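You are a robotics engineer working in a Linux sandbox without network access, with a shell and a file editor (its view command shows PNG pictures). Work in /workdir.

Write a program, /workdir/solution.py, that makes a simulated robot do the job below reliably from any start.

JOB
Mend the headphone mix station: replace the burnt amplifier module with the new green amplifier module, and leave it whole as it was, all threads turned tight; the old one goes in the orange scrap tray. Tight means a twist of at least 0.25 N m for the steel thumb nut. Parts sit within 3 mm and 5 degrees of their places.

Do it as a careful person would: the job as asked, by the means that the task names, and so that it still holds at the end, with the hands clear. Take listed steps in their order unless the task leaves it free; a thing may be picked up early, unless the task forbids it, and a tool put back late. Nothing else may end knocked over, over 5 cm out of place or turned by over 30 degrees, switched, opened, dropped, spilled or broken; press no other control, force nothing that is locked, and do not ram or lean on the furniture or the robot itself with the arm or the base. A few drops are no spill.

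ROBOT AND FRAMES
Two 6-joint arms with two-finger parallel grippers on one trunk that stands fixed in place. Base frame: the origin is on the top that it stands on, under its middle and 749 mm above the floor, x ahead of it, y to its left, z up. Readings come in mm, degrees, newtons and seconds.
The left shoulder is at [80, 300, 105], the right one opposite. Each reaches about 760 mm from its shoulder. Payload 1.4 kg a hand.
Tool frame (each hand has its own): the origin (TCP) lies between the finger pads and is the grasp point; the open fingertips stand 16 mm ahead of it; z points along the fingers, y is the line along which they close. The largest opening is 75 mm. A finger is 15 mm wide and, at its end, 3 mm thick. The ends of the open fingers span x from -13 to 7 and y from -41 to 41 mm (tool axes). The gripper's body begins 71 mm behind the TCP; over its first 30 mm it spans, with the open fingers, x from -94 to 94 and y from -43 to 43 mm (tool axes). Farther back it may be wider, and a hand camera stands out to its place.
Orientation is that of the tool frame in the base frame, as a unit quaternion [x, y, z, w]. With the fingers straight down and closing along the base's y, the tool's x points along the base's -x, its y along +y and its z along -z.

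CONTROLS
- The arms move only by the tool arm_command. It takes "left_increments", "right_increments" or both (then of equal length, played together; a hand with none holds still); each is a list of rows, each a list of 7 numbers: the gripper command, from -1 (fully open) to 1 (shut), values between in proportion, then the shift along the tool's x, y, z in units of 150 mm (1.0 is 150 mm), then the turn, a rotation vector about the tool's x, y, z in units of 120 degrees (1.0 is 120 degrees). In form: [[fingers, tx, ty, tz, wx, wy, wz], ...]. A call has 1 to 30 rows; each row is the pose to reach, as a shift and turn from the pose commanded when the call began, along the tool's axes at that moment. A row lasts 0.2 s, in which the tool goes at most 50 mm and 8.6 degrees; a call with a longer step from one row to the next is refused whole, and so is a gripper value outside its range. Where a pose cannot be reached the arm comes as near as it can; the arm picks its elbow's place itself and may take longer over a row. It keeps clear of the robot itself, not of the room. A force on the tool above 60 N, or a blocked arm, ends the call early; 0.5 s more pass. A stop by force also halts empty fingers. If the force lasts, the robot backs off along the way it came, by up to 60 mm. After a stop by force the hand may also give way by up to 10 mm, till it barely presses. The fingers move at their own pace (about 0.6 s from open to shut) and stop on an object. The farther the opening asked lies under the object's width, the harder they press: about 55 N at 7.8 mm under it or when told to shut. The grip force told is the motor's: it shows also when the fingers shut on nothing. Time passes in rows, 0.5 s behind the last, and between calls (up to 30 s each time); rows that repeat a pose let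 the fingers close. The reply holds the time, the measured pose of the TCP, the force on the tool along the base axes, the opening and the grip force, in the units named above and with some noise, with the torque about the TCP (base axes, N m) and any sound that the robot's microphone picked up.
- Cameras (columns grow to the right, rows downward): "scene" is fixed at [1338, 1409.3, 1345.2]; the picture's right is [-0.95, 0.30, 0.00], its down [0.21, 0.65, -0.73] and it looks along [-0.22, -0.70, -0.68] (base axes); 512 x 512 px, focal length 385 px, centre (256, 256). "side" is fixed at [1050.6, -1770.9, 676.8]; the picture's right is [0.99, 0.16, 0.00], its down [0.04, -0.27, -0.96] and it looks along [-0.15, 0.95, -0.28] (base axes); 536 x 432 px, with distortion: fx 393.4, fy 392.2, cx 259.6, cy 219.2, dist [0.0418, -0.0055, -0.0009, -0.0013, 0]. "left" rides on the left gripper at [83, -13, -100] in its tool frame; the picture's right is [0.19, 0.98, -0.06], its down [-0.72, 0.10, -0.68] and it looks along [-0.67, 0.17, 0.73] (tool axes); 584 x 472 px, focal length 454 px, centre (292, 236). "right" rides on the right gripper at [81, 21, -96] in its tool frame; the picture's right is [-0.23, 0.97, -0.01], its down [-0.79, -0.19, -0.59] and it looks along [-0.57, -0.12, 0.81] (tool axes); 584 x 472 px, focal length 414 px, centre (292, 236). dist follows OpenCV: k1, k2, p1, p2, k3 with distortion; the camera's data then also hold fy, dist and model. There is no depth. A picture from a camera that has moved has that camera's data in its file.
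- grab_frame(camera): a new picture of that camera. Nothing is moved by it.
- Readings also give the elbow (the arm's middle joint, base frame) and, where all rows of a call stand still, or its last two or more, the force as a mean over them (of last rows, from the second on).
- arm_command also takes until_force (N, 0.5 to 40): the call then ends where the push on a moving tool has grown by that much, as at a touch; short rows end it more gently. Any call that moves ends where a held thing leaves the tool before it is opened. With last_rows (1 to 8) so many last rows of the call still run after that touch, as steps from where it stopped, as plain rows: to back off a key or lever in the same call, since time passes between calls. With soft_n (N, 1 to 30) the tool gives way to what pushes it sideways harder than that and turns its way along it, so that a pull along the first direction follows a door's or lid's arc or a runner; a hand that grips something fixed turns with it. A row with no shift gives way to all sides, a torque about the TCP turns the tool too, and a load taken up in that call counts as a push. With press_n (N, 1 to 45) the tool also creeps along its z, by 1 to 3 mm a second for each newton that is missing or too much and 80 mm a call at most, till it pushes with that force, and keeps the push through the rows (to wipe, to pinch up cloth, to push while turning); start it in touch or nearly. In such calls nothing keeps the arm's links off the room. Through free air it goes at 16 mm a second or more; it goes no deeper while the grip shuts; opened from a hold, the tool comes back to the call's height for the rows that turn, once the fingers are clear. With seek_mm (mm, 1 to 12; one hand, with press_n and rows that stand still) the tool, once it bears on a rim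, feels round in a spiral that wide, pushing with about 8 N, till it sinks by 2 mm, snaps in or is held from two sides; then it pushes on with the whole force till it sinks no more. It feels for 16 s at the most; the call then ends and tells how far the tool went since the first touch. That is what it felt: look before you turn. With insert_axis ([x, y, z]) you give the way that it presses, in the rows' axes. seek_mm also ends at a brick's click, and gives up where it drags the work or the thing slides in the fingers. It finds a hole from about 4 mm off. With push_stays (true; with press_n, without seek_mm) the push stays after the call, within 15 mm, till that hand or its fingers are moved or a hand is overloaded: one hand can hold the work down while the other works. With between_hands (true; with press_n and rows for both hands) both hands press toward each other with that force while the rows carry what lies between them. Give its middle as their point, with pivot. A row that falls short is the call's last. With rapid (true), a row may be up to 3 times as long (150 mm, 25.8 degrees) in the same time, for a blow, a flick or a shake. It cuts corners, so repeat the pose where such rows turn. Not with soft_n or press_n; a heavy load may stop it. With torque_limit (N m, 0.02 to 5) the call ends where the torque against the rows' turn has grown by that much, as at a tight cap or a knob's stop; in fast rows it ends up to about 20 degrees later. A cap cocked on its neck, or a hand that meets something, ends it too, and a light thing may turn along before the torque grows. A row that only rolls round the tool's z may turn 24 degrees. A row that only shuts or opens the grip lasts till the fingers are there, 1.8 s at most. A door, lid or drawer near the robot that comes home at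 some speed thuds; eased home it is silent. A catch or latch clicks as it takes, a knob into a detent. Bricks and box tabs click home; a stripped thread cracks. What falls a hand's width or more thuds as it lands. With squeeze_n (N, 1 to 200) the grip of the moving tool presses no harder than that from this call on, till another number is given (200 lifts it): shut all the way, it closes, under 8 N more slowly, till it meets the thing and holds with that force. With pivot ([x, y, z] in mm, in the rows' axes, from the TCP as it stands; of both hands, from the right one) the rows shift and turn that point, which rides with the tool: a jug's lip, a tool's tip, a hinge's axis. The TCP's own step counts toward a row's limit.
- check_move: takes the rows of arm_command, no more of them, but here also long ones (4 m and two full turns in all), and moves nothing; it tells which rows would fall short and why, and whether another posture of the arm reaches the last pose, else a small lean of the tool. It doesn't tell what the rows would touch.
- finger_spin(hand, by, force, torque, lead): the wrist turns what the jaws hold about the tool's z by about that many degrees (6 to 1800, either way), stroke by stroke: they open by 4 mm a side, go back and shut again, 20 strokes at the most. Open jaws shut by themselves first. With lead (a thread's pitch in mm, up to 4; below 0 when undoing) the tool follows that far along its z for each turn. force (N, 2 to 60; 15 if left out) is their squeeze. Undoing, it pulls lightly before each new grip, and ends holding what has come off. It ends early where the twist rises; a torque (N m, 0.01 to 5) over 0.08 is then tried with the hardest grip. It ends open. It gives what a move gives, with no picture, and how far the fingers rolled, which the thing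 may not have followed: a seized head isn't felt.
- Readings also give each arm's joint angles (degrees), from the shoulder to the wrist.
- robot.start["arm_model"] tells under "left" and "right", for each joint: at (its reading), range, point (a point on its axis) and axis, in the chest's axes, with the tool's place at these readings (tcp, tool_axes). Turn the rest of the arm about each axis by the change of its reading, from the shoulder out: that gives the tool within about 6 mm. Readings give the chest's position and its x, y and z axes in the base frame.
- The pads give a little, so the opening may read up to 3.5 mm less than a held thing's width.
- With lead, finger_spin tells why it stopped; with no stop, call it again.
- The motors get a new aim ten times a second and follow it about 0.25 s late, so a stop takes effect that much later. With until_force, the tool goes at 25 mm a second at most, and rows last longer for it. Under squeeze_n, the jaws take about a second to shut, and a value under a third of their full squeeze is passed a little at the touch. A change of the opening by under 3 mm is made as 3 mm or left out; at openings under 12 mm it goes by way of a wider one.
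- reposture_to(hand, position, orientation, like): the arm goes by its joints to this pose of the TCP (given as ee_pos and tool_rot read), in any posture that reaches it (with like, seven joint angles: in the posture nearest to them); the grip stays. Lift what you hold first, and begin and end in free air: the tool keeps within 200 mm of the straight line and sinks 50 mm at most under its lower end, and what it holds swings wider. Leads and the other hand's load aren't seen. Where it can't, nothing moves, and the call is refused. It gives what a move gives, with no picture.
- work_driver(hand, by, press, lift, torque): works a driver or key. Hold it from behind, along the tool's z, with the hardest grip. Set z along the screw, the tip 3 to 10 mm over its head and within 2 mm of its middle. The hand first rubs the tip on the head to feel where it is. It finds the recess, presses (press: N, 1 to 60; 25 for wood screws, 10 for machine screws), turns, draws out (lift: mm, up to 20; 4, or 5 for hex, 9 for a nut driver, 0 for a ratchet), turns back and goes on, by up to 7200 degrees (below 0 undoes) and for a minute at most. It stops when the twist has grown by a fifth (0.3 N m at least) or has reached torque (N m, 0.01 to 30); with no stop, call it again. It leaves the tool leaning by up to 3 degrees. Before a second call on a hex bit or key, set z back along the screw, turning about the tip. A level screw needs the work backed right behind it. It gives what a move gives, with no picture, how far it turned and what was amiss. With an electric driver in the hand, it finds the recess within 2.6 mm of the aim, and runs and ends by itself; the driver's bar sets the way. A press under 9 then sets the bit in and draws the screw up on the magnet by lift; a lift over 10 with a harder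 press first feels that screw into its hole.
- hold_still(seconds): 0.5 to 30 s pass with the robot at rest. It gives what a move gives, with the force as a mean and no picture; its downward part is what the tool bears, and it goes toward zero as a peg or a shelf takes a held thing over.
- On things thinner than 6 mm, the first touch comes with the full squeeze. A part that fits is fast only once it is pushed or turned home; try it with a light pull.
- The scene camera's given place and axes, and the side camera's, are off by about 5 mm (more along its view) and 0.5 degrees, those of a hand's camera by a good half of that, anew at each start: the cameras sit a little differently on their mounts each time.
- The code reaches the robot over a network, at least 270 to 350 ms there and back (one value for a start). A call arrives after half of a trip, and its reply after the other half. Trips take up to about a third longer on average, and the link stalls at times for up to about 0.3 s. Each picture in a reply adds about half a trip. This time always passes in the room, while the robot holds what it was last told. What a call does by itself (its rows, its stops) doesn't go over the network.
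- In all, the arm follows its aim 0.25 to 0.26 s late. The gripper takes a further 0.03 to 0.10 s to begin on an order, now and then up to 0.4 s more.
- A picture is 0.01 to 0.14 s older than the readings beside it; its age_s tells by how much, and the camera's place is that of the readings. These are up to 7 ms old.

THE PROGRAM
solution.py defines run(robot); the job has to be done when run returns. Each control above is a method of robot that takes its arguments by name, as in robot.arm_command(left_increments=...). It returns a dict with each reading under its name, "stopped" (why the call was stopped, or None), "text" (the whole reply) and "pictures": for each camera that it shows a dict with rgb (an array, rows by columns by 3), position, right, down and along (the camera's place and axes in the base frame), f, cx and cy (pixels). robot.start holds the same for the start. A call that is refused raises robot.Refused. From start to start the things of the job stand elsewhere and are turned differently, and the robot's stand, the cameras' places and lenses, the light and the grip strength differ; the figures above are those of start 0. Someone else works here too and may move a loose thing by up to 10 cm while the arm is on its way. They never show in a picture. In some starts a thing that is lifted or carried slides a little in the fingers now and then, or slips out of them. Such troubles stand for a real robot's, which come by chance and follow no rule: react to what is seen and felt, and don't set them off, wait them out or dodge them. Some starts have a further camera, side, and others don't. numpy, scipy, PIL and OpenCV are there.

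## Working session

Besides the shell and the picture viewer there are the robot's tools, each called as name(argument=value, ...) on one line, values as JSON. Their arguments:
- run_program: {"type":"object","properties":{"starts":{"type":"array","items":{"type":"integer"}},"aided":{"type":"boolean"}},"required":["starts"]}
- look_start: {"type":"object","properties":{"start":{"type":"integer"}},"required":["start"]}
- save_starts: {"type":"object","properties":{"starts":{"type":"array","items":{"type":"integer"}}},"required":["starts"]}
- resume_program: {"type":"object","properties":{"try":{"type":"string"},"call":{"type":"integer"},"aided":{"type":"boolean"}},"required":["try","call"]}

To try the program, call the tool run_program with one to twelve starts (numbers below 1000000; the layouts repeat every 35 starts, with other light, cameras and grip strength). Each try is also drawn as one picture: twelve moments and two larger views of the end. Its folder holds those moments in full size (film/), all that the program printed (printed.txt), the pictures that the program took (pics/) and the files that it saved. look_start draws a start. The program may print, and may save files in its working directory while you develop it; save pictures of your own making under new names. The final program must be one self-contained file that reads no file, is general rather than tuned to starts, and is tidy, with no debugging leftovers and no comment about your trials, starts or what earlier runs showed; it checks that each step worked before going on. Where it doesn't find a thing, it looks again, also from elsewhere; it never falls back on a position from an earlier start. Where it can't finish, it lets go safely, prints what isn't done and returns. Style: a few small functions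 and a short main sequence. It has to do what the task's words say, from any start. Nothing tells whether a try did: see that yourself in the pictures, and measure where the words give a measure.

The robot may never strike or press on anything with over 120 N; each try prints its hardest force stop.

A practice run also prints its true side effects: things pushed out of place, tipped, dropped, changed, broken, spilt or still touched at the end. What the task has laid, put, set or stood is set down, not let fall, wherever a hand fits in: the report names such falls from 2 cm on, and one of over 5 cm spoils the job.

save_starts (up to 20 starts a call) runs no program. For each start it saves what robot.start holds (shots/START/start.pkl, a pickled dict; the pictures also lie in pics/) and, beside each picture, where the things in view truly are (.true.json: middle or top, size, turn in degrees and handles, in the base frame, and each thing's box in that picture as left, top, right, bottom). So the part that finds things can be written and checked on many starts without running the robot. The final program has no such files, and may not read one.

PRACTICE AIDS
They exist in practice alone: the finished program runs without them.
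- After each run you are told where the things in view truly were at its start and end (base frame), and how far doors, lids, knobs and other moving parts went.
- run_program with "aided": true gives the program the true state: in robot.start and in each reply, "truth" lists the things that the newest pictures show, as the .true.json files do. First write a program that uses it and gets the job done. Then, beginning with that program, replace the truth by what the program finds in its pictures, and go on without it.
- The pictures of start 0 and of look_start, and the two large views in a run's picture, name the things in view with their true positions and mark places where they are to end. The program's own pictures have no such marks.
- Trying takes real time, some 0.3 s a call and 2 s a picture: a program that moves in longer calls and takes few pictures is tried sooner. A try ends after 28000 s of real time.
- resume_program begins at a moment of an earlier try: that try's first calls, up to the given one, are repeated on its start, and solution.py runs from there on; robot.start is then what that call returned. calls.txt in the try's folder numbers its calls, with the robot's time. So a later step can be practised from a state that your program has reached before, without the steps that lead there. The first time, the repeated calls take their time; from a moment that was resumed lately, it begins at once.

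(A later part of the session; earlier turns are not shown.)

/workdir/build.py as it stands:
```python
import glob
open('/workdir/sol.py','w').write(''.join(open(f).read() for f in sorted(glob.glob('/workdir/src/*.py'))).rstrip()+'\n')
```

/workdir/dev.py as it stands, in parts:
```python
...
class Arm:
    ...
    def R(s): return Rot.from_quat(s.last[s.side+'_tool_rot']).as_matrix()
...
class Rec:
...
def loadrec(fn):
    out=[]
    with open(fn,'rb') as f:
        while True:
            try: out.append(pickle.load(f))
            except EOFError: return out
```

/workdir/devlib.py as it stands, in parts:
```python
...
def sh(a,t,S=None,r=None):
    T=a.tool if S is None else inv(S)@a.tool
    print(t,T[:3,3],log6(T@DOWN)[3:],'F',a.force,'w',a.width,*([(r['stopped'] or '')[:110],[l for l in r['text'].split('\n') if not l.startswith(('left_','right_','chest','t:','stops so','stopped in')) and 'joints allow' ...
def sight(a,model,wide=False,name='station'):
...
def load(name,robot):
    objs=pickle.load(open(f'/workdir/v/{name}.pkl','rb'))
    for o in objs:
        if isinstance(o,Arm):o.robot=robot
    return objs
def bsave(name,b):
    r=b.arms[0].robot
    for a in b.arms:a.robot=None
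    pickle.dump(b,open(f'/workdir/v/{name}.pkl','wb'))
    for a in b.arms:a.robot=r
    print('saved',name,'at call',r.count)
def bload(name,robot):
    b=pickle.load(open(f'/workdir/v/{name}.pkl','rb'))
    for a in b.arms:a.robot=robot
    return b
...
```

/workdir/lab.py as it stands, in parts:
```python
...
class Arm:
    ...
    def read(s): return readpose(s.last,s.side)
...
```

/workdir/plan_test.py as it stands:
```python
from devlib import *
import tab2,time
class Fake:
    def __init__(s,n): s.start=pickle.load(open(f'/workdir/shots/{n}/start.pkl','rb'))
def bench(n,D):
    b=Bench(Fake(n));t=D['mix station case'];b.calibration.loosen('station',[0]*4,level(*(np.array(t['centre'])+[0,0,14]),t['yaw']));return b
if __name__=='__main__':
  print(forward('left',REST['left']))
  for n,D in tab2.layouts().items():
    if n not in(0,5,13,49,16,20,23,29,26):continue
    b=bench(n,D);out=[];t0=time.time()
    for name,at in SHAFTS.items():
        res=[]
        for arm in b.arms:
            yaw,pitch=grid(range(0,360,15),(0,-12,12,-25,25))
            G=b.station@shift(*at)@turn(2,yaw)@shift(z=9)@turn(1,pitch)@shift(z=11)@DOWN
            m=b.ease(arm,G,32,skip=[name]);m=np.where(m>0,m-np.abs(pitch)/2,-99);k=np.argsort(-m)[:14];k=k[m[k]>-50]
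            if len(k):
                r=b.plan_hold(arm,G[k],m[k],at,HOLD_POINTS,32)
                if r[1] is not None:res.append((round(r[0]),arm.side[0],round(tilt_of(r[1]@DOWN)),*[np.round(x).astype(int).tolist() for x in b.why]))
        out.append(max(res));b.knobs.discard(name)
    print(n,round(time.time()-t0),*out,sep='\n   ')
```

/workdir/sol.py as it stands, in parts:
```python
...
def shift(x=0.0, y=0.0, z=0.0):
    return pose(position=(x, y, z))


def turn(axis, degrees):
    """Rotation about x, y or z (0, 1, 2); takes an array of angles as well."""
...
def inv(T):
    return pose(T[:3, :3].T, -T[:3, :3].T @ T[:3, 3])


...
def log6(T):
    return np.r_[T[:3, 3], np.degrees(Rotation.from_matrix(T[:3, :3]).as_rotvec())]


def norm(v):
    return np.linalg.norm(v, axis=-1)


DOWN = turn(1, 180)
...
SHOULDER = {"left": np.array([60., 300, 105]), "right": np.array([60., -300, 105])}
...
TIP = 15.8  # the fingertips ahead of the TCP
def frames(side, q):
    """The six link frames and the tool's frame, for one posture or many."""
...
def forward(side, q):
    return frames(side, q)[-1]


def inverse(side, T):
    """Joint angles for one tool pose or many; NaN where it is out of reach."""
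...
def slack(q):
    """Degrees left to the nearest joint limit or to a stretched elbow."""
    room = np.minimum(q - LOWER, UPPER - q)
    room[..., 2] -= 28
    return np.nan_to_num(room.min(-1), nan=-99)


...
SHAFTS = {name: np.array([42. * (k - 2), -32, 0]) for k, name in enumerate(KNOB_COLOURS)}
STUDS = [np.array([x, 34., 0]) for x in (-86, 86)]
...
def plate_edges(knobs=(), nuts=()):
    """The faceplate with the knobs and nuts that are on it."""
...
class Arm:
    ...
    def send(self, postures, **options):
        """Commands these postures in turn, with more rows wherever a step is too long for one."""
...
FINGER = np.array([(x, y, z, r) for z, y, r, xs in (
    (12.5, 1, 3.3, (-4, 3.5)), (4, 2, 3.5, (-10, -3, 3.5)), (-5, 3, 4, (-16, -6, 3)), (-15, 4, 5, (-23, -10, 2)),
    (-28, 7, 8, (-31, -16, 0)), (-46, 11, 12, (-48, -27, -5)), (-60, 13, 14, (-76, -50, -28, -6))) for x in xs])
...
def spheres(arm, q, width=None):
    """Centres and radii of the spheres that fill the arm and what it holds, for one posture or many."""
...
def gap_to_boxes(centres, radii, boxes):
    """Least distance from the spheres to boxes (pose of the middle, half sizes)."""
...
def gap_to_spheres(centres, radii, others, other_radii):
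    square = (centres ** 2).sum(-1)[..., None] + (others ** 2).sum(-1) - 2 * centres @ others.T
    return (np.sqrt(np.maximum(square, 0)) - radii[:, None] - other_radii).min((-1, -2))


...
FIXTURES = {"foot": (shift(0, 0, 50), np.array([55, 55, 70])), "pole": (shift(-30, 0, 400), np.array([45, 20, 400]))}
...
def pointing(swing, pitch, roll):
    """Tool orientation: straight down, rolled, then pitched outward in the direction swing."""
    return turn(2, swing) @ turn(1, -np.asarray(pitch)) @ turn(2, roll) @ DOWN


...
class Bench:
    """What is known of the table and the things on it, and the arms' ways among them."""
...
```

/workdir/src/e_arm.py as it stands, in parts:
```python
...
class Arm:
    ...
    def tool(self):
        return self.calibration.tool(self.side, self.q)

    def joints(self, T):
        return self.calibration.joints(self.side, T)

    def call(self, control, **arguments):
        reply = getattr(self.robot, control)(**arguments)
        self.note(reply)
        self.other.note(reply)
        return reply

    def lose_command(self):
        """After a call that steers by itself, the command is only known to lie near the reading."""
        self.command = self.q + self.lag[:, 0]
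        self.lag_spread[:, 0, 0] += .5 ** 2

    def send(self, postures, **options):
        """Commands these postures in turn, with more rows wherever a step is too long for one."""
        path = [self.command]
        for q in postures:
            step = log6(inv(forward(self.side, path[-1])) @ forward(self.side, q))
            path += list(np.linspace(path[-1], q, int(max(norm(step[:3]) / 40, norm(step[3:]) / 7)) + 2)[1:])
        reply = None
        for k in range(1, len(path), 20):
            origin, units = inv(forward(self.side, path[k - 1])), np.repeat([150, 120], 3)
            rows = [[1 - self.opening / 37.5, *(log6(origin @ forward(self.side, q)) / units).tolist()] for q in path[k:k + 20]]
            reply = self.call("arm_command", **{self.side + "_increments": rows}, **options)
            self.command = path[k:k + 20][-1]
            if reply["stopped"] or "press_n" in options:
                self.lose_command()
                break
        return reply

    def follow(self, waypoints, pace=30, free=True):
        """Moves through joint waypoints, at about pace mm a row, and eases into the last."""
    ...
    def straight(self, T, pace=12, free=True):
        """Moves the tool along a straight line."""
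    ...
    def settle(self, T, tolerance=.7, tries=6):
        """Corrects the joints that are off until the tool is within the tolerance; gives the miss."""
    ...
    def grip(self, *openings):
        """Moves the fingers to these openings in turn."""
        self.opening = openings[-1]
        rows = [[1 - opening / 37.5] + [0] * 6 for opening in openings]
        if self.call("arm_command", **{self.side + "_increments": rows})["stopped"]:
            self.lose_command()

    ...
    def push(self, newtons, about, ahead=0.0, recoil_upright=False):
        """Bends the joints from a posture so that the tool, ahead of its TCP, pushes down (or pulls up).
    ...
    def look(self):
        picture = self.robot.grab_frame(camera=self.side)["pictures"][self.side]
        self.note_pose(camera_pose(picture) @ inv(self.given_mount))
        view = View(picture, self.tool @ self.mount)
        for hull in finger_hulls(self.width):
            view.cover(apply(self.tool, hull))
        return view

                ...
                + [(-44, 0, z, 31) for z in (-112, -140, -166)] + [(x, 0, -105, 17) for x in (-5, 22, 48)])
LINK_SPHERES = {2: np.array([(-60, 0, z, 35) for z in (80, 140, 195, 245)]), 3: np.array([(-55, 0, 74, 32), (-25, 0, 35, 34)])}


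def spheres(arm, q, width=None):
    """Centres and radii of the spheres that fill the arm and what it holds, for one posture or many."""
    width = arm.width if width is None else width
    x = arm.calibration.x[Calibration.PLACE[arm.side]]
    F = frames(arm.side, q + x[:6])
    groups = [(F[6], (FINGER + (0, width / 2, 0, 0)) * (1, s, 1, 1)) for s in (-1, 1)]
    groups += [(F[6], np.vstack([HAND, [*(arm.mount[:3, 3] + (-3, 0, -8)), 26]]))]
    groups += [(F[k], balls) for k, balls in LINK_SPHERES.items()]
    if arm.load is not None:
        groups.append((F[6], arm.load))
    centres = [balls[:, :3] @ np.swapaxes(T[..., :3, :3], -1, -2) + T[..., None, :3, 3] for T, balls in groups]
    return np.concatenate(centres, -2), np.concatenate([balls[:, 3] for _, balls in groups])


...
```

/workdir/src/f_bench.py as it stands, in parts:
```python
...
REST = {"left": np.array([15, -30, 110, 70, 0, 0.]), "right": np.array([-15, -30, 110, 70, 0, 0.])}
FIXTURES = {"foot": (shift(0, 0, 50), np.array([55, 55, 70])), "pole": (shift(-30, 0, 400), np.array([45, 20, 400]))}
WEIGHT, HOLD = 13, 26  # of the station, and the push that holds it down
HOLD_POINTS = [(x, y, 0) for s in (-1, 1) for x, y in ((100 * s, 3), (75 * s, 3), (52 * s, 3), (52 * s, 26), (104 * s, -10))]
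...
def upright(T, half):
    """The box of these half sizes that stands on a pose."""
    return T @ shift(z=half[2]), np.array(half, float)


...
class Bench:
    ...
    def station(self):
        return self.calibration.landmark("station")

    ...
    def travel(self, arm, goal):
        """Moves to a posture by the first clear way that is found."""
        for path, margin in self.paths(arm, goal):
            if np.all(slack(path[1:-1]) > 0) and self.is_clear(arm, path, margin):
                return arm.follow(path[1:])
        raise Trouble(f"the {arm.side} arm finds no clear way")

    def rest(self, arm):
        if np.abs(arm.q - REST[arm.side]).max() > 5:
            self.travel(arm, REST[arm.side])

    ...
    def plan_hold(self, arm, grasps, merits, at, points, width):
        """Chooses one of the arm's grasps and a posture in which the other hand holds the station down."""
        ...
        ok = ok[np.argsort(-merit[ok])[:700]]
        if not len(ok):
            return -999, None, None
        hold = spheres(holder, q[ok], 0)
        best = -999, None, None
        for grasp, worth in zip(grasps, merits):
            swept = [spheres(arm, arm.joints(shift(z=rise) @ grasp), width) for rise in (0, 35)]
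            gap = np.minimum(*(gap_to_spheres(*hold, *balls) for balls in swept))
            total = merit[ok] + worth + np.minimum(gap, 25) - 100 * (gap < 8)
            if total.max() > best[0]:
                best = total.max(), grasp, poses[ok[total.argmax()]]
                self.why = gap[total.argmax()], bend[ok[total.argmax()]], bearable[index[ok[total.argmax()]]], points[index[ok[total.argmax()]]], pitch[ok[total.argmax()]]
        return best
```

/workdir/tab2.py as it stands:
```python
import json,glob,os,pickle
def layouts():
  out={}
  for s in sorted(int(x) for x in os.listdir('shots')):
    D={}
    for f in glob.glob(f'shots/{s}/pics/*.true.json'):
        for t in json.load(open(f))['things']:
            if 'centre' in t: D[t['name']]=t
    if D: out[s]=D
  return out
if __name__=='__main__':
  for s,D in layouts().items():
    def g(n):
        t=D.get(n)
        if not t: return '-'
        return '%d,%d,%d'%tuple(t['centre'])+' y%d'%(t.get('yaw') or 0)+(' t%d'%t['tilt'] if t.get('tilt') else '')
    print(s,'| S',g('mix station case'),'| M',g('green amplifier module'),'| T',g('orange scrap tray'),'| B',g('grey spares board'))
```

View /workdir/runs/016_start0/film.png

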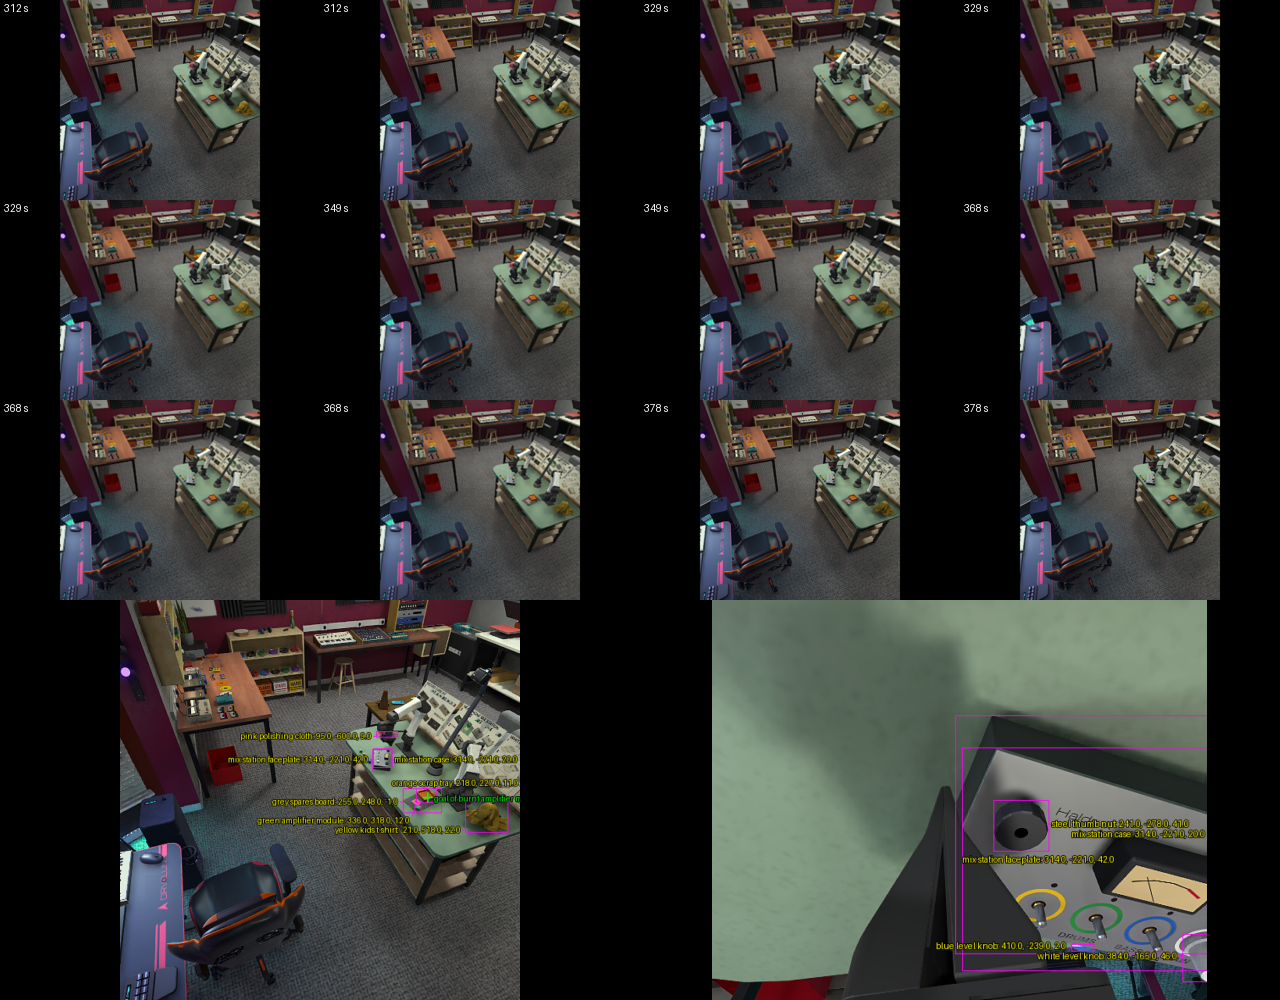

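```bash
cd /workdir && python - <<'E'
import sys;sys.path.insert(0,'/workdir')
from devlib import *
rec=loadrec('runs/016_start0/rec.pkl')
for i,(n,k,r) in enumerate(rec[:9]):
    print(i,n,list(k),r['t'],r['left_ee_pos'],r['left_joint angles'],r['left_contact_force'],r['right_ee_pos'],[l for l in r.get('text','').split('\n') if 'reach' in l or 'stop' in l])
E
ls runs/016_start0/pics runs/016_start0/film
```

```text
0 start [] 312.7 [193.9, 336.3, 214.9] [-15.6, -54.6, 0.0, 119.4, 70.5, 89.6, -0.4] [-0.7, -1.3, -0.2] [280.4, -126.7, 57.9] []
1 arm_command ['left_increments'] 318.6 [184.6, -107.9, 238.3] [88.8, 11.4, 0.0, 80.7, 49.3, 140.9, 28.0] [1.3, 6.6, -4.0] [280.4, -126.7, 57.9] []
2 arm_command ['left_increments'] 319.9 [194.7, -124.0, 214.3] [86.9, 17.1, 0.0, 77.3, 49.5, 137.7, 23.2] [0.3, 5.2, -2.4] [280.4, -126.8, 57.9] ['left hand out of reach, approached as far as the arm can: row 2 (row 2: the arm would meet the other arm; short by 14.0 mm and 3.0 degrees)']
3 arm_command ['left_increments'] 324.6 [204.8, -148.7, 80.3] [84.7, 34.1, 0.0, 78.3, 44.7, 133.7, 22.9] [0.3, 4.5, -0.4] [280.4, -126.7, 57.9] []
4 arm_command ['left_increments'] 325.6 [205.6, -149.8, 74.5] [84.5, 35.0, 0.0, 78.0, 44.6, 133.3, 22.5] [-0.7, 4.7, -0.7] [280.4, -126.7, 57.9] []
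5 arm_command ['left_increments'] 327.6 [174.9, -146.6, 55.8] [87.4, 36.9, 0.0, 77.4, 49.4, 132.6, 33.8] [1.5, 5.4, 13.8] [280.4, -126.7, 57.8] ["left hand out of reach, approached as far as the arm can: row 6 (row 6: the arm would meet the robot's body; short by 7.0 mm and 1.0 degrees)"]
6 arm_command ['right_increments'] 329.0 [174.9, -146.4, 55.9] [87.4, 36.8, 0.0, 77.4, 49.4, 132.7, 33.8] [0.6, 3.3, 13.1] [279.9, -128.5, 60.8] []
7 arm_command ['right_increments'] 330.1 [174.1, -146.4, 55.8] [87.5, 36.8, 0.0, 77.4, 49.5, 132.7, 33.8] [1.6, 1.7, 13.6] [278.7, -128.5, 63.5] []
8 arm_command ['right_increments'] 331.1 [173.2, -146.2, 55.5] [87.6, 36.9, 0.0, 77.4, 49.6, 132.6, 33.9] [-0.4, 3.0, 14.3] [276.6, -128.6, 66.9] []
runs/016_start0/film:
00_312s.png
01_312s.png
02_329s.png
03_329s.png
04_329s.png
05_349s.png
06_349s.png
07_368s.png
08_368s.png
09_368s.png
10_378s.png
11_378s.png

runs/016_start0/pics:
196_right.json
196_right.png
218_right.json
218_right.png
220_right.json
220_right.png
222_right.json
222_right.png
231_right.json
231_right.png
233_right.json
233_right.png
```

```bash
cd /workdir && cat > solution.py <<'E'
import sys,os; sys.path.insert(0,'/workdir')
from devlib import *
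def rows(side,q0,qs,g):
    o=inv(forward(side,q0));u=np.repeat([150,120],3)
    return [[g,*(log6(o@forward(side,q))/u).tolist()] for q in qs]
def run(robot):
    b=Bench(robot);L,R=b.arms;rng=np.random.default_rng(1);out=[]
    def rp(side,p,maxpitch):
        a=p-SHOULDER[side];T=pointing(np.degrees(np.arctan2(a[1],a[0]))+rng.uniform(-50,50),rng.uniform(0,maxpitch),rng.uniform(-115,115));T[:3,3]=p;return T
    while len(out)<14:
        A,B=b.arms[::rng.choice([1,-1])]
        p=np.array([rng.uniform(170,400),rng.uniform(-150,150),rng.uniform(40,110)])
        qa=inverse(A.side,rp(A.side,p,25))
        T=rp(B.side,p+rng.normal(0,(40,40,25)),50)
        d=np.array([0,0,1.])*rng.uniform(0,1)-T[:3,2]*rng.uniform(0,1)+(0,np.sign(SHOULDER[B.side][1])*rng.uniform(0,1),0);d/=norm(d)
        qs=inverse(B.side,np.array([shift(*d*s)@T for s in np.arange(260,-1,-4)]))
        if slack(qa)<2:continue
        gap=gap_to_spheres(*spheres(B,np.nan_to_num(qs),0),*spheres(A,qa,0))
        k=np.flatnonzero(gap<-15)
        if not len(k) or k[0]<28:continue
        qs=qs[k[0]-28:k[0]+1];gap=gap[k[0]-28:k[0]+1]
        if slack(qs).min()<2:continue
        r=robot.check_move(**{A.side+'_increments':rows(A.side,A.q,[qa]*30,1),B.side+'_increments':rows(B.side,B.q,[B.q,*qs],1)})
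        out.append(1);print(A.side,gap.round()[::3],{k:v for k,v in r.items() if not k.startswith(('left_','right_','chest'))} if len(out)<3 else r['text'][:500])
E
```

```text
(no output)
```

run_program(starts=[0])

```text
start 0: the program ran to its end; ended at 4 s after 14 calls; force stops 0; side effects: none; picture: runs/017_start0/film.png
truly, at the start (base frame, mm): mix station case middle [244.0, -215.0, 20.0], turned 85.0 degrees; mix station faceplate middle [244.0, -215.0, 42.0], turned 85.0 degrees; green amplifier module middle [336.0, 318.0, 12.0], turned 138.0 degrees; steel thumb nut middle [203.0, -298.0, 41.0], turned 85.0 degrees; steel thumb nut middle [218.0, -127.0, 41.0], turned 85.0 degrees; red level knob middle [269.0, -302.0, 46.0], turned 85.0 degrees; yellow level knob middle [273.0, -260.0, 46.0], turned 85.0 degrees; green level knob middle [276.0, -218.0, 46.0], turned 85.0 degrees; blue level knob middle [280.0, -176.0, 46.0], turned 85.0 degrees; white level knob middle [283.0, -134.0, 46.0], turned 85.0 degrees; orange scrap tray top [218.0, 227.0, 4.0], turned -89.0 degrees; grey spares board middle [255.0, 248.0, -1.0], turned 105.0 degrees; orange scrap tray middle [218.0, 227.0, 11.0], turned -89.0 degrees; blue album cassette middle [237.0, -356.0, -272.0], turned -172.0 degrees; black stylus scale middle [275.0, 219.0, -296.0], turned 98.0 degrees; pink polishing cloth middle [95.0, -600.0, 9.0], its own corners [[110.0, -711.0, -8.0], [89.0, -618.0, -9.0], [3.0, -545.0, -9.0], [192.0, -581.0, -9.0]], 32% lying open
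truly, at the end (base frame, mm): mix station case middle [244.0, -215.0, 20.0], turned 85.0 degrees; mix station faceplate middle [244.0, -215.0, 42.0], turned 85.0 degrees; green amplifier module middle [336.0, 318.0, 12.0], turned 138.0 degrees; steel thumb nut middle [203.0, -298.0, 41.0], turned 85.0 degrees; steel thumb nut middle [218.0, -127.0, 41.0], turned 85.0 degrees; red level knob middle [269.0, -302.0, 46.0], turned 85.0 degrees; yellow level knob middle [273.0, -260.0, 46.0], turned 85.0 degrees; green level knob middle [276.0, -218.0, 46.0], turned 85.0 degrees; blue level knob middle [280.0, -176.0, 46.0], turned 85.0 degrees; white level knob middle [283.0, -134.0, 46.0], turned 85.0 degrees; orange scrap tray top [218.0, 227.0, 4.0], turned -89.0 degrees; grey spares board middle [255.0, 248.0, -1.0], turned 105.0 degrees; orange scrap tray middle [218.0, 227.0, 11.0], turned -89.0 degrees; blue album cassette middle [237.0, -356.0, -272.0], turned -172.0 degrees; black stylus scale middle [275.0, 219.0, -296.0], turned 98.0 degrees; pink polishing cloth middle [95.0, -600.0, 9.0], its own corners [[110.0, -711.0, -8.0], [89.0, -618.0, -9.0], [3.0, -545.0, -9.0], [192.0, -581.0, -9.0]], 32% lying open
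  79.  69.  58.  46.  34.  22.  10.  -1. -13.] left hand would fall short: row 15, 16, 17, 18, 19, 20, 21, 22, 23, 24, 25, 26, 27, 28, 29, 30 (row 15: the arm would meet the other arm; short by 6.0 mm and 0.0 degrees; another posture of the arm reaches the last pose)
left [ 47.  40.  36.  31.  24.  17.  10.   4.  -4. -14.] right hand would fall short: row 5, 6, 7, 8, 9, 10, 11, 12, 13, 14, 15, 16, 17, 18, 19, 20, 21, 22, 23, 24, 25, 26, 27, 28, 29, 30 (row 5: the arm would meet the other arm; short by 4.0 mm and 0.0 degrees; another posture of the arm reaches the last pose)
right [ 23.  19.  16.  14.  12.  10.  10.   9.  -1. -12.] left hand would fall short: row 21, 22, 23, 24, 25, 26, 27, 28, 29, 30 (row 21: the arm would meet the other arm; short by 6.0 mm and 0.0 degrees; another posture of the arm reaches the last pose)
right [ 93.  81.  69.  58.  46.  35.  24.  12.  -0. -12.] every row is in reach
right [ 35.  25.  15.   6.  -2.  -8. -11. -10.  -7. -14.] left hand would fall short: row 2, 3, 4, 5, 6, 7, 8, 9, 10, 11, 12, 13, 14, 15, 16, 17, 18, 19, 20, 21, 22, 23, 24, 25, 26, 27, 28, 29, 30 (row 2: the arm would meet the other arm; short by 7.0 mm and 4.0 degrees; another posture of the arm reaches the last pose)
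right [ 57.  48.  40.  33.  27.  19.  12.   6.  -4. -13.] left hand would fall short: row 21, 22, 23, 24, 25, 26, 27, 28, 29, 30 (row 21: the arm would meet the other arm; short by 5.0 mm and 0.0 degrees; another posture of the arm reaches the last pose)
right [ 82.  70.  59.  47.  36.  24.  14.   4.  -4. -13.] every row is in reach
right [ 59.  49.  38.  29.  20.  13.   4.  -2.  -5. -13.] left hand would fall short: row 27, 28, 29, 30 (row 27: the arm would meet the other arm; short by 3.0 mm and 0.0 degrees; another posture of the arm reaches the last pose)
right [ 78.  66.  55.  44.  34.  23.  14.   6.  -2. -12.] every row is in reach
right [ 64.  57.  49.  41.  33.  23.  15.   8.   1. -11.] left hand would fall short: row 26, 27, 28, 29, 30 (row 26: the arm would meet the other arm; short by 3.0 mm and 0.0 degrees; another posture of the arm reaches the last pose)
right [ 60.  56.  53.  46.  38.  29.  19.   8.  -3. -14.] every row is in reach
right [ 45.  37.  30.  26.  21.  14.   6.  -3.  -9. -13.] left hand would fall short: row 9, 10, 11, 12, 13, 14, 15, 16, 17, 18, 19, 20, 21, 22, 23, 24, 25, 26, 27, 28, 29, 30 (row 9: the arm would meet the other arm; short by 7.0 mm and 0.0 degrees; another posture of the arm reaches the last pose)
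```

```bash
cd /workdir && cat > solution.py <<'E'
import sys,os,time,re; sys.path.insert(0,'/workdir')
from devlib import *
def rows(side,q0,qs,g):
    o=inv(forward(side,q0));u=np.repeat([150,120],3)
    return [[g,*(log6(o@forward(side,q))/u).tolist()] for q in qs]
def run(robot):
    b=Bench(robot);L,R=b.arms;rng=np.random.default_rng(int(abs(L.q[1]*1000)));out=[];t0=time.time()
    for a in b.arms:
        a.opening=0;a.send([np.array([0,-10,100,80,0,0.])])
    def rp(side,p,maxpitch):
        a=p-SHOULDER[side];T=pointing(np.degrees(np.arctan2(a[1],a[0]))+rng.uniform(-60,60),rng.uniform(0,maxpitch),rng.uniform(-115,115));T[:3,3]=p;return T
    while len(out)<1200 and time.time()-t0<900:
        A,B=b.arms[::rng.choice([1,-1])]
        body=len(out)%5==0
        if body:
            qa=A.command
            T=rp(B.side,np.array([rng.uniform(40,120),rng.uniform(-220,120)*np.sign(SHOULDER[B.side][1]),rng.uniform(-80,250)]),70)
            d=np.array([1,rng.uniform(-.3,.3),rng.uniform(-.3,.8)]);d/=norm(d)
        else:
            p=np.array([rng.uniform(150,420),rng.uniform(-250,250),rng.uniform(30,110)])
            qa=inverse(A.side,rp(A.side,p,30))
            T=rp(B.side,p+rng.normal(0,(50,50,35))+(0,0,rng.choice([0,0,80])),65)
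            d=np.array([0,0,1.])*rng.uniform(0,1)-T[:3,2]*rng.uniform(0,1)+(rng.uniform(-.4,.4),np.sign(SHOULDER[B.side][1])*rng.uniform(0,1),0);d/=norm(d)
        qs=inverse(B.side,np.array([shift(*d*s)@T for s in np.arange(320,-41,-5)]))
        if slack(qa)<2:continue
        c=spheres(B,np.nan_to_num(qs),0)
        gap=gap_to_boxes(*c,FIXTURES.values())+10 if body else gap_to_spheres(*c,*spheres(A,qa,0))
        k=np.flatnonzero(gap<-20)
        if not len(k) or k[0]<27:continue
        qs=qs[k[0]-27:k[0]+1]
        if slack(qs).min()<2:continue
        via=(qs[0]+B.command)/2+(0,-20,0,0,0,0)
        try:r=robot.check_move(**{A.side+'_increments':rows(A.side,A.command,[qa]*30,1),B.side+'_increments':rows(B.side,B.command,[B.command,via,*qs],1)})
        except robot.Refused:continue
        out.append((A.side,qa,B.side,qs,body,r['text']))
    pickle.dump(out,open(f'guard.pkl','wb'));print(len(out),time.time()-t0)
E
```

```text
(no output)
```

run_program(starts=[0])

```text
start 0: the program ran to its end; ended at 396 s after 1202 calls; force stops 0; side effects: none; picture: runs/018_start0/film.png
truly, at the start (base frame, mm): mix station case middle [244.0, -215.0, 20.0], turned 85.0 degrees; mix station faceplate middle [244.0, -215.0, 42.0], turned 85.0 degrees; green amplifier module middle [336.0, 318.0, 12.0], turned 138.0 degrees; steel thumb nut middle [203.0, -298.0, 41.0], turned 85.0 degrees; steel thumb nut middle [218.0, -127.0, 41.0], turned 85.0 degrees; red level knob middle [269.0, -302.0, 46.0], turned 85.0 degrees; yellow level knob middle [273.0, -260.0, 46.0], turned 85.0 degrees; green level knob middle [276.0, -218.0, 46.0], turned 85.0 degrees; blue level knob middle [280.0, -176.0, 46.0], turned 85.0 degrees; white level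 knob middle [283.0, -134.0, 46.0], turned 85.0 degrees; orange scrap tray top [218.0, 227.0, 4.0], turned -89.0 degrees; grey spares board middle [255.0, 248.0, -1.0], turned 105.0 degrees; orange scrap tray middle [218.0, 227.0, 11.0], turned -89.0 degrees; blue album cassette middle [237.0, -356.0, -272.0], turned -172.0 degrees; black stylus scale middle [275.0, 219.0, -296.0], turned 98.0 degrees; pink polishing cloth middle [95.0, -600.0, 9.0], its own corners [[110.0, -711.0, -8.0], [89.0, -618.0, -9.0], [3.0, -545.0, -9.0], [192.0, -581.0, -9.0]], 32% lying open
truly, at the end (base frame, mm): mix station case middle [244.0, -215.0, 20.0], turned 85.0 degrees; mix station faceplate middle [244.0, -215.0, 42.0], turned 85.0 degrees; green amplifier module middle [336.0, 318.0, 12.0], turned 138.0 degrees; steel thumb nut middle [203.0, -298.0, 41.0], turned 85.0 degrees; steel thumb nut middle [218.0, -127.0, 41.0], turned 85.0 degrees; red level knob middle [269.0, -302.0, 46.0], turned 85.0 degrees; yellow level knob middle [273.0, -260.0, 46.0], turned 85.0 degrees; green level knob middle [276.0, -218.0, 46.0], turned 85.0 degrees; blue level knob middle [280.0, -176.0, 46.0], turned 85.0 degrees; white level knob middle [283.0, -134.0, 46.0], turned 85.0 degrees; orange scrap tray top [218.0, 227.0, 4.0], turned -89.0 degrees; grey spares board middle [255.0, 248.0, -1.0], turned 105.0 degrees; orange scrap tray middle [218.0, 227.0, 11.0], turned -89.0 degrees; pink polishing cloth middle [95.0, -600.0, 9.0], its own corners [[110.0, -711.0, -8.0], [89.0, -618.0, -9.0], [3.0, -545.0, -9.0], [192.0, -581.0, -9.0]], 32% lying open; yellow kids t-shirt middle [-21.0, 518.0, 22.0], its own corners (two of the hem, then the upper outer ends) [[58.0, 526.0, -8.0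], [-13.0, 515.0, -8.0], [-74.0, 615.0, -8.0], [37.0, 444.0, -8.0]], the middle of its top edge [-105.0, 537.0, -5.0], 20% lying open
1200 591.0419857501984
```

```bash
cd /workdir && cat > guard.py <<'E'
from devlib import *
import re,collections
from plan_test import Fake
data=pickle.load(open('runs/018_start0/guard.pkl','rb'))
b=Bench(Fake(0));AR={a.side:a for a in b.arms}
S=[];cnt=collections.Counter()
for A,qa,B,qs,body,t in data:
    m=re.search(B+r' hand would fall short: row (\d+).*?\(row \d+: ([^;]*);',t)
    if A+' hand would' in t: cnt['A']+=1;continue
    if not m: cnt['free',body]+=1;S.append((A,qa,B,qs,28,'free'));continue
    k=int(m[1])-3;cnt[m[2],k>0,body]+=1
    if k>0:S.append((A,qa,B,qs,k,m[2]))
if __name__=='__main__':
  print(cnt)
  names=['f']*(2*len(FINGER))+['slide']*9+['motor']*3+['brk']*3+['cam']+['fore']*4+['wrist']*2
  st=collections.defaultdict(list)
  for A,qa,B,qs,k,why in S:
    if 'other' in why:
        c,r=spheres(AR[B],(qs[k]+qs[k-1])/2,0);o,ro=spheres(AR[A],qa,0)
        D=norm(c[:,None]-o)-r[:,None]-ro;i,j=np.unravel_index(D.argmin(),D.shape)
        st[tuple(sorted((names[i],names[j])))].append(D.min())
  for k,v in sorted(st.items()):print(k,len(v),np.percentile(v,[0,10,50,90,100]).round())
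E
python guard.py
```

```text
Counter({('the arm would meet the other arm', True, False): 619, ('free', False): 282, ("the arm would meet the robot's body", True, True): 114, ('free', True): 111, ('the arm would meet the other arm', False, False): 41, 'A': 7, ('the arm would meet the other arm', True, True): 7, ("the arm would meet the robot's body", False, False): 5, ('joint 4 at its end (1 is at the shoulder)', False, True): 4, ('joint 4 at its end (1 is at the shoulder)', False, False): 3, ("the arm would meet the robot's body", True, False): 3, ("the arm would meet the robot's body", False, True): 2, ('joint 6 at its end (1 is at the shoulder)', False, True): 1, ('the arm would meet the other arm', False, True): 1})
('brk', 'cam') 9 [-18. -18. -10.  -2.  -2.]
('brk', 'f') 14 [-21. -18. -11.   8.  10.]
('brk', 'slide') 1 [-21. -21. -21. -21. -21.]
('cam', 'cam') 4 [-12. -11.  -4.   2.   3.]
('cam', 'f') 26 [-20. -17.  -6.   8.  17.]
('cam', 'fore') 8 [-1. -1.  2.  8.  9.]
('cam', 'motor') 9 [-20. -20. -13.  -7.  -6.]
('cam', 'slide') 13 [-18. -17.   0.  53.  64.]
('cam', 'wrist') 25 [-10.  -9.  -2.  29. 118.]
('f', 'f') 7 [-19. -18. -13.   3.   8.]
('f', 'fore') 29 [ 4.  5. 16. 21. 39.]
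('f', 'motor') 24 [-20. -17.   3.  12.  13.]
('f', 'slide') 137 [-19. -17.  -9.   7.  22.]
('f', 'wrist') 165 [-4.  2. 12. 20. 24.]
('fore', 'motor') 1 [8. 8. 8. 8. 8.]
('fore', 'slide') 16 [ 4.  7. 12. 21. 23.]
('fore', 'wrist') 16 [11. 13. 16. 28. 30.]
('motor', 'slide') 3 [ 4.  6. 16. 26. 29.]
('motor', 'wrist') 2 [ 8.  9. 11. 13. 14.]
('slide', 'slide') 28 [-19. -18.  -3.   8.  11.]
('slide', 'wrist') 76 [-8.  2. 10. 19. 24.]
('wrist', 'wrist') 13 [ 8. 12. 17. 27. 29.]
```

```bash
cd /workdir && cat > guardfit.py <<'E'
from guard import *
import sys
# samples
QA=[];QB=[];SA=[];SB=[];Y=[]
for A,qa,B,qs,k,why in S:
    if 'other' in why or (why=='free' and not np.allclose(qa,(0,-10,100,80,0,0))):
        if k<28: QA.append(qa);QB.append((qs[k]+qs[k-1])/2);SA.append(A);SB.append(B);Y.append(0)
        for j in range(k-1,-1,-7)[(k<28):][:2]: QA.append(qa);QB.append(qs[j]);SA.append(A);SB.append(B);Y.append(1)
Y=np.array(Y)
FA=np.array([frames(s,q) for s,q in zip(SA,QA)]);FB=np.array([frames(s,q) for s,q in zip(SB,QB)])
def fit(P,link,its=1500,lr=1.,train=None):
    P=P.astype(float).copy();m=0*P;v=0*P;n=np.arange(len(Y))
    RA,tA,RB,tB=FA[:,link,:3,:3],FA[:,link,:3,3],FB[:,link,:3,:3],FB[:,link,:3,3]
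    for it in range(its):
        a=np.einsum('nkij,kj->nki',RA,P[:,:3])+tA;c=np.einsum('nkij,kj->nki',RB,P[:,:3])+tB
        V=a[:,:,None]-c[:,None];N=norm(V);D=N-P[:,None,3]-P[None,:,3]
        d=D.min((1,2));tau=max(4*(1-it/its*1.3),.3)
        W=np.exp(-(D-d[:,None,None])/tau);W/=W.sum((1,2),keepdims=True)
        e=np.where(Y==0,d,np.minimum(d-1,0));g=np.clip(e,-3,3)*(1 if train is None else train)
        W*=g[:,None,None];U=V/N[...,None]*W[...,None]
        G=np.c_[np.einsum('nkij,nki->kj',RA,U.sum(2))-np.einsum('nkij,nki->kj',RB,U.sum(1)),-W.sum((0,1))-W.sum((0,2))]
        m=.9*m+.1*G;v=.99*v+.01*G*G;P-=lr*(1-it/its+.02)*m/(np.sqrt(v)+1)
    return P,d
if __name__=='__main__':
    init=[(2,(-60,0,z,40)) for z in (120,180,240)]+[(3,(-55,0,74,40)),(3,(-10,0,74,40)),(3,(-20,0,30,40))]+[(6,(-44,0,z,36)) for z in (-110,-160)]+[(6,(x,y,-84,20)) for x in (-75,-10) for y in (-25,25)]+[(6,(75,0,-105,20)),(6,(-30,0,-45,15)),(6,(-10,0,-10,10))]
    link=np.array([l for l,_ in init]);P=np.array([p for _,p in init])
    P,d=fit(P,link,700)
    print(np.c_[link,P].round());print(np.percentile(d[Y==0],[0,1,5,25,50,75,95,99,100]),np.percentile(d[Y==1],[0,1,5]))
E
time python guardfit.py
```

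```text
Traceback (most recent call last):
  File "/workdir/guardfit.py", line 27, in <module>
    P,d=fit(P,link,700)
        ~~~^^^^^^^^^^^^
  File "/workdir/guardfit.py", line 15, in fit
    a=np.einsum('nkij,kj->nki',RA,P[:,:3])+tA;c=np.einsum('nkij,kj->nki',RB,P[:,:3])+tB
      ~~~~~~~~~~~~~~~~~~~~~~~~~~~~~~~~~~~~^~~
ValueError: operands could not be broadcast together with shapes (2198,15,3) (15,2198,3) 

real	0m0.821s
user	0m0.782s
sys	0m0.062s
```

```bash
cd /workdir && sed -i 's/RA,tA,RB,tB=.*/RA,tA,RB,tB=FA[:,link][...,:3,:3],FA[:,link][...,:3,3],FB[:,link][...,:3,:3],FB[:,link][...,:3,3]/' guardfit.py && time python guardfit.py
```

```text
[[   2.  -23.  -15.   -4.   89.]
 [   2.  -56.   -0.  173.   36.]
 [   2.  -53.   -0.  245.   50.]
 [   3.  -67.    1.   84.   32.]
 [   3.    0.    1.   26.   44.]
 [   3.  -67.    0.   56.   32.]
 [   6.   15.   21. -120.    7.]
 [   6.  -47.    2. -147.   32.]
 [   6.  -88.  -24.  -58.    8.]
 [   6.  -82.   27.  -58.    9.]
 [   6.  -10.  -39.  -67.    6.]
 [   6.   -4.   36.  -65.    6.]
 [   6.   97.  -13.  -78.    8.]
 [   6.  -44.  -11.  -23.    2.]
 [   6.   -5.    4.    9.    8.]]
[-21.64 -10.39  -6.74  -2.31   0.21   3.2   10.34  24.1   89.66] [-10.49  -2.96   2.2 ]
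real	0m27.982s
user	0m26.691s
sys	0m0.736s
```

```bash
cd /workdir && python - <<'E'
p='src/e_arm.py';s=open(p).read()
import re
old=s[s.index("LINK_SPHERES ="):s.index("def spheres")]
new='''LINK_SPHERES = {2: np.array([(-20, 0, 10, 45), (-55, 0, 70, 40), (-56, 0, 125, 38), (-56, 0, 180, 38), (-53, 0, 245, 50)]),
                3: np.array([(-67, 0, 84, 35), (-67, 0, 54, 35), (0, 0, 26, 45)])}


'''
s=s.replace(old,new);open(p,'w').write(s)
E
python build.py; sed -i "s/\['fore'\]\*4+\['wrist'\]\*2/['fore']*5+['wrist']*3/" guard.py; python guard.py | tail -n +2; python - <<'E'
import sys;sys.path.insert(0,'/workdir')
from guard import *
names=['f']*(2*len(FINGER))+['slide']*9+['motor']*3+['brk']*3+['cam']+['fore']*5+['wrist']*3
o=[]
for A,qa,B,qs,k,why in S:
    if 'body' in why:
        c,r=spheres(AR[B],(qs[k]+qs[k-1])/2,0);d=norm(c[:,:2])-r;i=d.argmin();o.append((c[i,2],d[i],c[i,0],c[i,1],names[i],gap_to_boxes(c,r,FIXTURES.values())))
for x in sorted(o)[::3]:print(np.round(x[:4]),x[4],round(float(x[5])))
E
```

```text
('brk', 'cam') 7 [-18. -18. -11.  -6.  -2.]
('brk', 'f') 9 [-21. -19. -11. -10.  -9.]
('brk', 'slide') 1 [-21. -21. -21. -21. -21.]
('cam', 'cam') 2 [-12. -11. -10.  -9.  -8.]
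('cam', 'f') 15 [-20. -17. -12.   0.  17.]
('cam', 'fore') 11 [-17. -13.  -8.  -6.   3.]
('cam', 'motor') 9 [-20. -20. -13.  -7.  -6.]
('cam', 'slide') 6 [-18. -18. -12.  -0.   0.]
('cam', 'wrist') 26 [-23. -20. -13.  38.  97.]
('f', 'f') 6 [-19. -18. -14.  -5.  -1.]
('f', 'fore') 51 [-1.  0.  4.  7. 32.]
('f', 'motor') 10 [-20. -20.  -6.   3.   6.]
('f', 'slide') 91 [-19. -17. -12.  -3.   4.]
('f', 'wrist') 168 [-10.  -6.  -0.   5.  10.]
('fore', 'motor') 1 [-1. -1. -1. -1. -1.]
('fore', 'slide') 15 [-8. -0.  3.  7.  9.]
('fore', 'wrist') 49 [-12.  -8.  -3.   2.  47.]
('motor', 'wrist') 3 [-5. -5. -4. -4. -4.]
('slide', 'slide') 12 [-19. -18. -13.  -5.  -5.]
('slide', 'wrist') 78 [-17.  -8.  -2.   3.   6.]
('wrist', 'wrist') 56 [-17. -14.  -8.  -4.   2.]
[-82.  -2.  22.   7.] cam -27
[-45.  11.  28.  25.] cam -36
[ 21.  43.  30. -62.] cam -19
[ 31.  53.  51. -33.] f -17
[44. 42. 58. 35.] cam -23
[46. 51. 62. 27.] slide -13
[54. 48. 58. 30.] slide -14
[ 57.  27.  -7. -52.] cam -29
[67. 25. 50. -2.] cam -31
[74. 45. 62.  5.] slide -15
[ 84.  37.  48. -24.] slide -24
[102.  22.  71. -14.] fore -34
[109.  24.  35.  20.] slide -28
[117.  16.  61.   7.] wrist -42
[124.  12.  13.  26.] slide -28
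[132.   3.  47.  26.] fore -53
[136.  23.  60.  31.] wrist -28
[141.  24.  58. -38.] wrist -28
[155.   8.  25.   3.] slide -15
[162.  -5.  18. -12.] cam -23
[166.   8.  18.  17.] slide -22
[168.  -9.  41.  -3.] fore -24
[170.   4.  21.  -3.] slide -13
[177. -12.   1.  -4.] slide -31
[185.  -5.   8.   4.] f -21
[194.  -9.  -1.  17.] cam -29
[199.  31.  69.  32.] wrist -24
[213. -10.  25. -25.] wrist -34
[220.  22.  60.  -5.] fore -31
[237.  12.  42.  20.] wrist -30
[249.   9.  47.  -0.] fore -25
[256.  17. -34. -25.] cam -21
[270.  58.  93. -32.] fore -3
[287.  69. 109.  -4.] fore 14
[291.  -9.  40. -12.] fore -25
[298.  75. 115.   2.] fore 12
[303.  20.  57.  -8.] fore -24
[310. -27.  23.   3.] fore -42
[326. -24.  25.  -8.] fore -40
```

```bash
cd /workdir && python - <<'E'
p='src/f_bench.py';s=open(p).read()
s=s.replace('''FIXTURES = {"foot": (shift(0, 0, 50), np.array([55, 55, 70])), "pole": (shift(-30, 0, 400), np.array([45, 20, 400]))}''','''FIXTURES = {"foot": (shift(0, 0, 40), np.array([50, 50, 70])), "pole": (shift(-30, 0, 400), np.array([42, 16, 400]))}''')
s=s.replace("100 * (gap < 8)","100 * (gap < 10)")
open(p,'w').write(s)
p='src/e_arm.py';s=open(p).read()
s=s.replace('''            if reply["stopped"] or "press_n" in options:
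                self.lose_command()
                break
''','''            if "out of reach" in reply["text"]:
                reply["stopped"] = "a pose is out of its reach"
            if reply["stopped"] or "press_n" in options:
                self.lose_command()
                break
''')
open(p,'w').write(s)
E
python build.py
cat > solution.py <<'E'
import sys,os; sys.path.insert(0,'/workdir')
from devlib import *
def run(robot):
    robot=Rec(robot);robot.count=157;b=bload('white',robot);L,R=b.arms;g,H=b.tmp;S=b.station;name='white';spot=(400,-200)
    G=lambda z:b.station@shift(z=z)@g
    _,_,H=b.plan_hold(R,[R.tool],[0],SHAFTS[name],HOLD_POINTS,20);print(b.why)
    up=shift(z=26)@H
    b.travel(L,L.joints(up));sh(L,'up',up@DOWN);L.straight(shift(z=-5)@H,free=False);qh=L.q;sh(L,'touch',H@DOWN)
    r=L.push(HOLD,qh,TIP);sh(L,'push',H@DOWN,r)
    q=R.q;z0=R.tool[2,3]
    for f in (15,19,23,27):
        r=R.push(-f,q,0,True);sh(R,f,S,r)
        if 'pop' in r['text'] or r['stopped']:break
    else: return
    R.straight(G(30));b.knobs.discard(name);R.load=np.array([[0,0,9,13.]])
    L.push(0,qh);L.straight(up);b.rest(L)
    P=shift(*spot,b.table+20)@turn(2,0)@DOWN
    b.travel(R,R.joints(shift(z=25)@P));R.straight(shift(z=-5)@P,free=False);sh(R,'set',P@DOWN)
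    R.follow([R.q]);R.grip(34);R.load=None;b.notes[name]=(g,R.tool);R.straight(shift(z=30)@P);R.look()
    b.things[name]=upright(shift(*spot,b.table),(11,11,11))
    bsave('knobs_off',b)
    for k,at in enumerate(STUDS):
        M=plate_edges(b.knobs,b.nuts)
        G=lambda z:b.station@shift(*at)@shift(z=22+z)@turn(2,-85)@DOWN
        b.travel(R,R.joints(G(25)));S=sight(R,M);R.straight(G(0));S=sight(R,M);R.settle(G(0));sh(R,'nut',S@shift(*at))
        bsave('nut',b)
        for i in range(2):
            r=R.call('finger_spin',hand='right',by=-720,force=40,lead=-1);R.lose_command();sh(R,'spin',S@shift(*at),r);R.look()
        break
E
python - <<'E'
import sys;sys.path.insert(0,'/workdir')
from devlib import *
class F: 
    count=0
b=bload('white',F());L,R=b.arms
print(b.plan_hold(R,[R.tool],[0],SHAFTS['white'],HOLD_POINTS,20),b.why)
E
```

```text
(np.float64(63.07525293483215), array([[  -0.81,    0.59,   -0.01,  275.99],
       [   0.59,    0.81,   -0.  , -141.81],
       [   0.  ,   -0.01,   -1.  ,   55.48],
       [   0.  ,    0.  ,    0.  ,    1.  ]]), array([[  -0.2 ,    0.75,    0.63,  227.16],
       [   0.88,    0.42,   -0.22, -165.37],
       [  -0.43,    0.51,   -0.74,   48.4 ],
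       [   0.  ,    0.  ,    0.  ,    1.  ]])) (np.float64(25.247952434470335), np.float64(30.962373532583925), np.float64(24.58695652173913), array([52.,  3.,  0.]), np.float64(42.0))
```

resume_program(try="runs/014_start0", call=157)

```text
start 0: the program crashed; ended at 336 s after 10 calls; force stops 0; side effects: mix white is still touched; picture: runs/019_start0/film.png
truly, at the start (base frame, mm): mix station case middle [244.0, -215.0, 20.0], turned 85.0 degrees; mix station faceplate middle [244.0, -215.0, 42.0], turned 85.0 degrees; green amplifier module middle [336.0, 318.0, 12.0], turned 138.0 degrees; steel thumb nut middle [203.0, -298.0, 41.0], turned 85.0 degrees; steel thumb nut middle [218.0, -127.0, 41.0], turned 85.0 degrees; red level knob middle [269.0, -302.0, 46.0], turned 85.0 degrees; yellow level knob middle [273.0, -260.0, 46.0], turned 85.0 degrees; green level knob middle [276.0, -218.0, 46.0], turned 85.0 degrees; blue level knob middle [280.0, -176.0, 46.0], turned 85.0 degrees; white level knob middle [283.0, -134.0, 46.0], turned 85.0 degrees; orange scrap tray top [218.0, 227.0, 4.0], turned -89.0 degrees; grey spares board middle [255.0, 248.0, -1.0], turned 105.0 degrees; orange scrap tray middle [218.0, 227.0, 11.0], turned -89.0 degrees; blue album cassette middle [237.0, -356.0, -272.0], turned -172.0 degrees; black stylus scale middle [275.0, 219.0, -296.0], turned 98.0 degrees; pink polishing cloth middle [95.0, -600.0, 9.0], its own corners [[110.0, -711.0, -8.0], [89.0, -618.0, -9.0], [3.0, -545.0, -9.0], [192.0, -581.0, -9.0]], 32% lying open
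truly, at the end (base frame, mm): mix station case middle [245.0, -215.0, 20.0], turned 86.0 degrees; mix station faceplate middle [245.0, -215.0, 42.0], turned 86.0 degrees; green amplifier module middle [336.0, 318.0, 12.0], turned 138.0 degrees; steel thumb nut middle [204.0, -298.0, 41.0], turned 86.0 degrees; steel thumb nut middle [218.0, -127.0, 41.0], turned 86.0 degrees; red level knob middle [414.0, -293.0, 2.0], turned 91.0 degrees; yellow level knob middle [413.0, -339.0, 2.0], turned -178.0 degrees; green level knob middle [416.0, -389.0, 2.0], turned -178.0 degrees; blue level knob middle [410.0, -239.0, 2.0], turned 169.0 degrees; white level knob middle [283.0, -134.0, 76.0], turned 85.0 degrees; orange scrap tray top [218.0, 227.0, 4.0], turned -89.0 degrees; silver record weight middle [288.0, -116.0, -288.0], turned 95.0 degrees; orange scrap tray middle [218.0, 227.0, 11.0], turned -89.0 degrees; grey spares board middle [255.0, 248.0, -1.0], turned 105.0 degrees; blue album cassette middle [237.0, -356.0, -272.0], turned -172.0 degrees; green bubble level middle [284.0, -21.0, -296.0], turned 91.0 degrees
(np.float64(25.247952434470335), np.float64(30.962373532583925), np.float64(24.58695652173913), array([52.,  3.,  0.]), np.float64(42.0))
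up [4.65 5.09 5.33] [ 0.09 -0.45  0.1 ] F [-0.8  4.1  0.3] w 0.0
touch [ 0.84 -1.32  0.99] [-0.08 -0.58  0.18] F [ 0.5 -2.   3.2] w 0.0
push [-7.77 -9.15 -3.19] [-0.92  0.64 -1.07] F [ 0.7 -0.9 23.7] w 0.0  
15 [ 81.8  -32.2   23.26] [  -0.23    0.61 -120.15] F [  0.4   1.9 -16.7] w 19.9  
19 [ 81.63 -32.41  23.66] [  -0.23    0.61 -120.15] F [ -0.3   3.7 -20.3] w 19.9  
23 [ 81.39 -31.06  54.31] [   0.78   -2.12 -119.94] F [-1.2 -0.6 -3.1] w 19.9  ['heard: pop']
Traceback (most recent call last):
  File "solution.py", line 16, in run
    L.push(0,qh);L.straight(up);b.rest(L)
                                ~~~~~~^^^
  File "/workdir/sol.py", line 746, in rest
    self.travel(arm, REST[arm.side])
    ~~~~~~~~~~~^^^^^^^^^^^^^^^^^^^^^
  File "/workdir/sol.py", line 742, in travel
    raise Trouble(f"the {arm.side} arm finds no clear way")
sol.Trouble: the left arm finds no clear way
```

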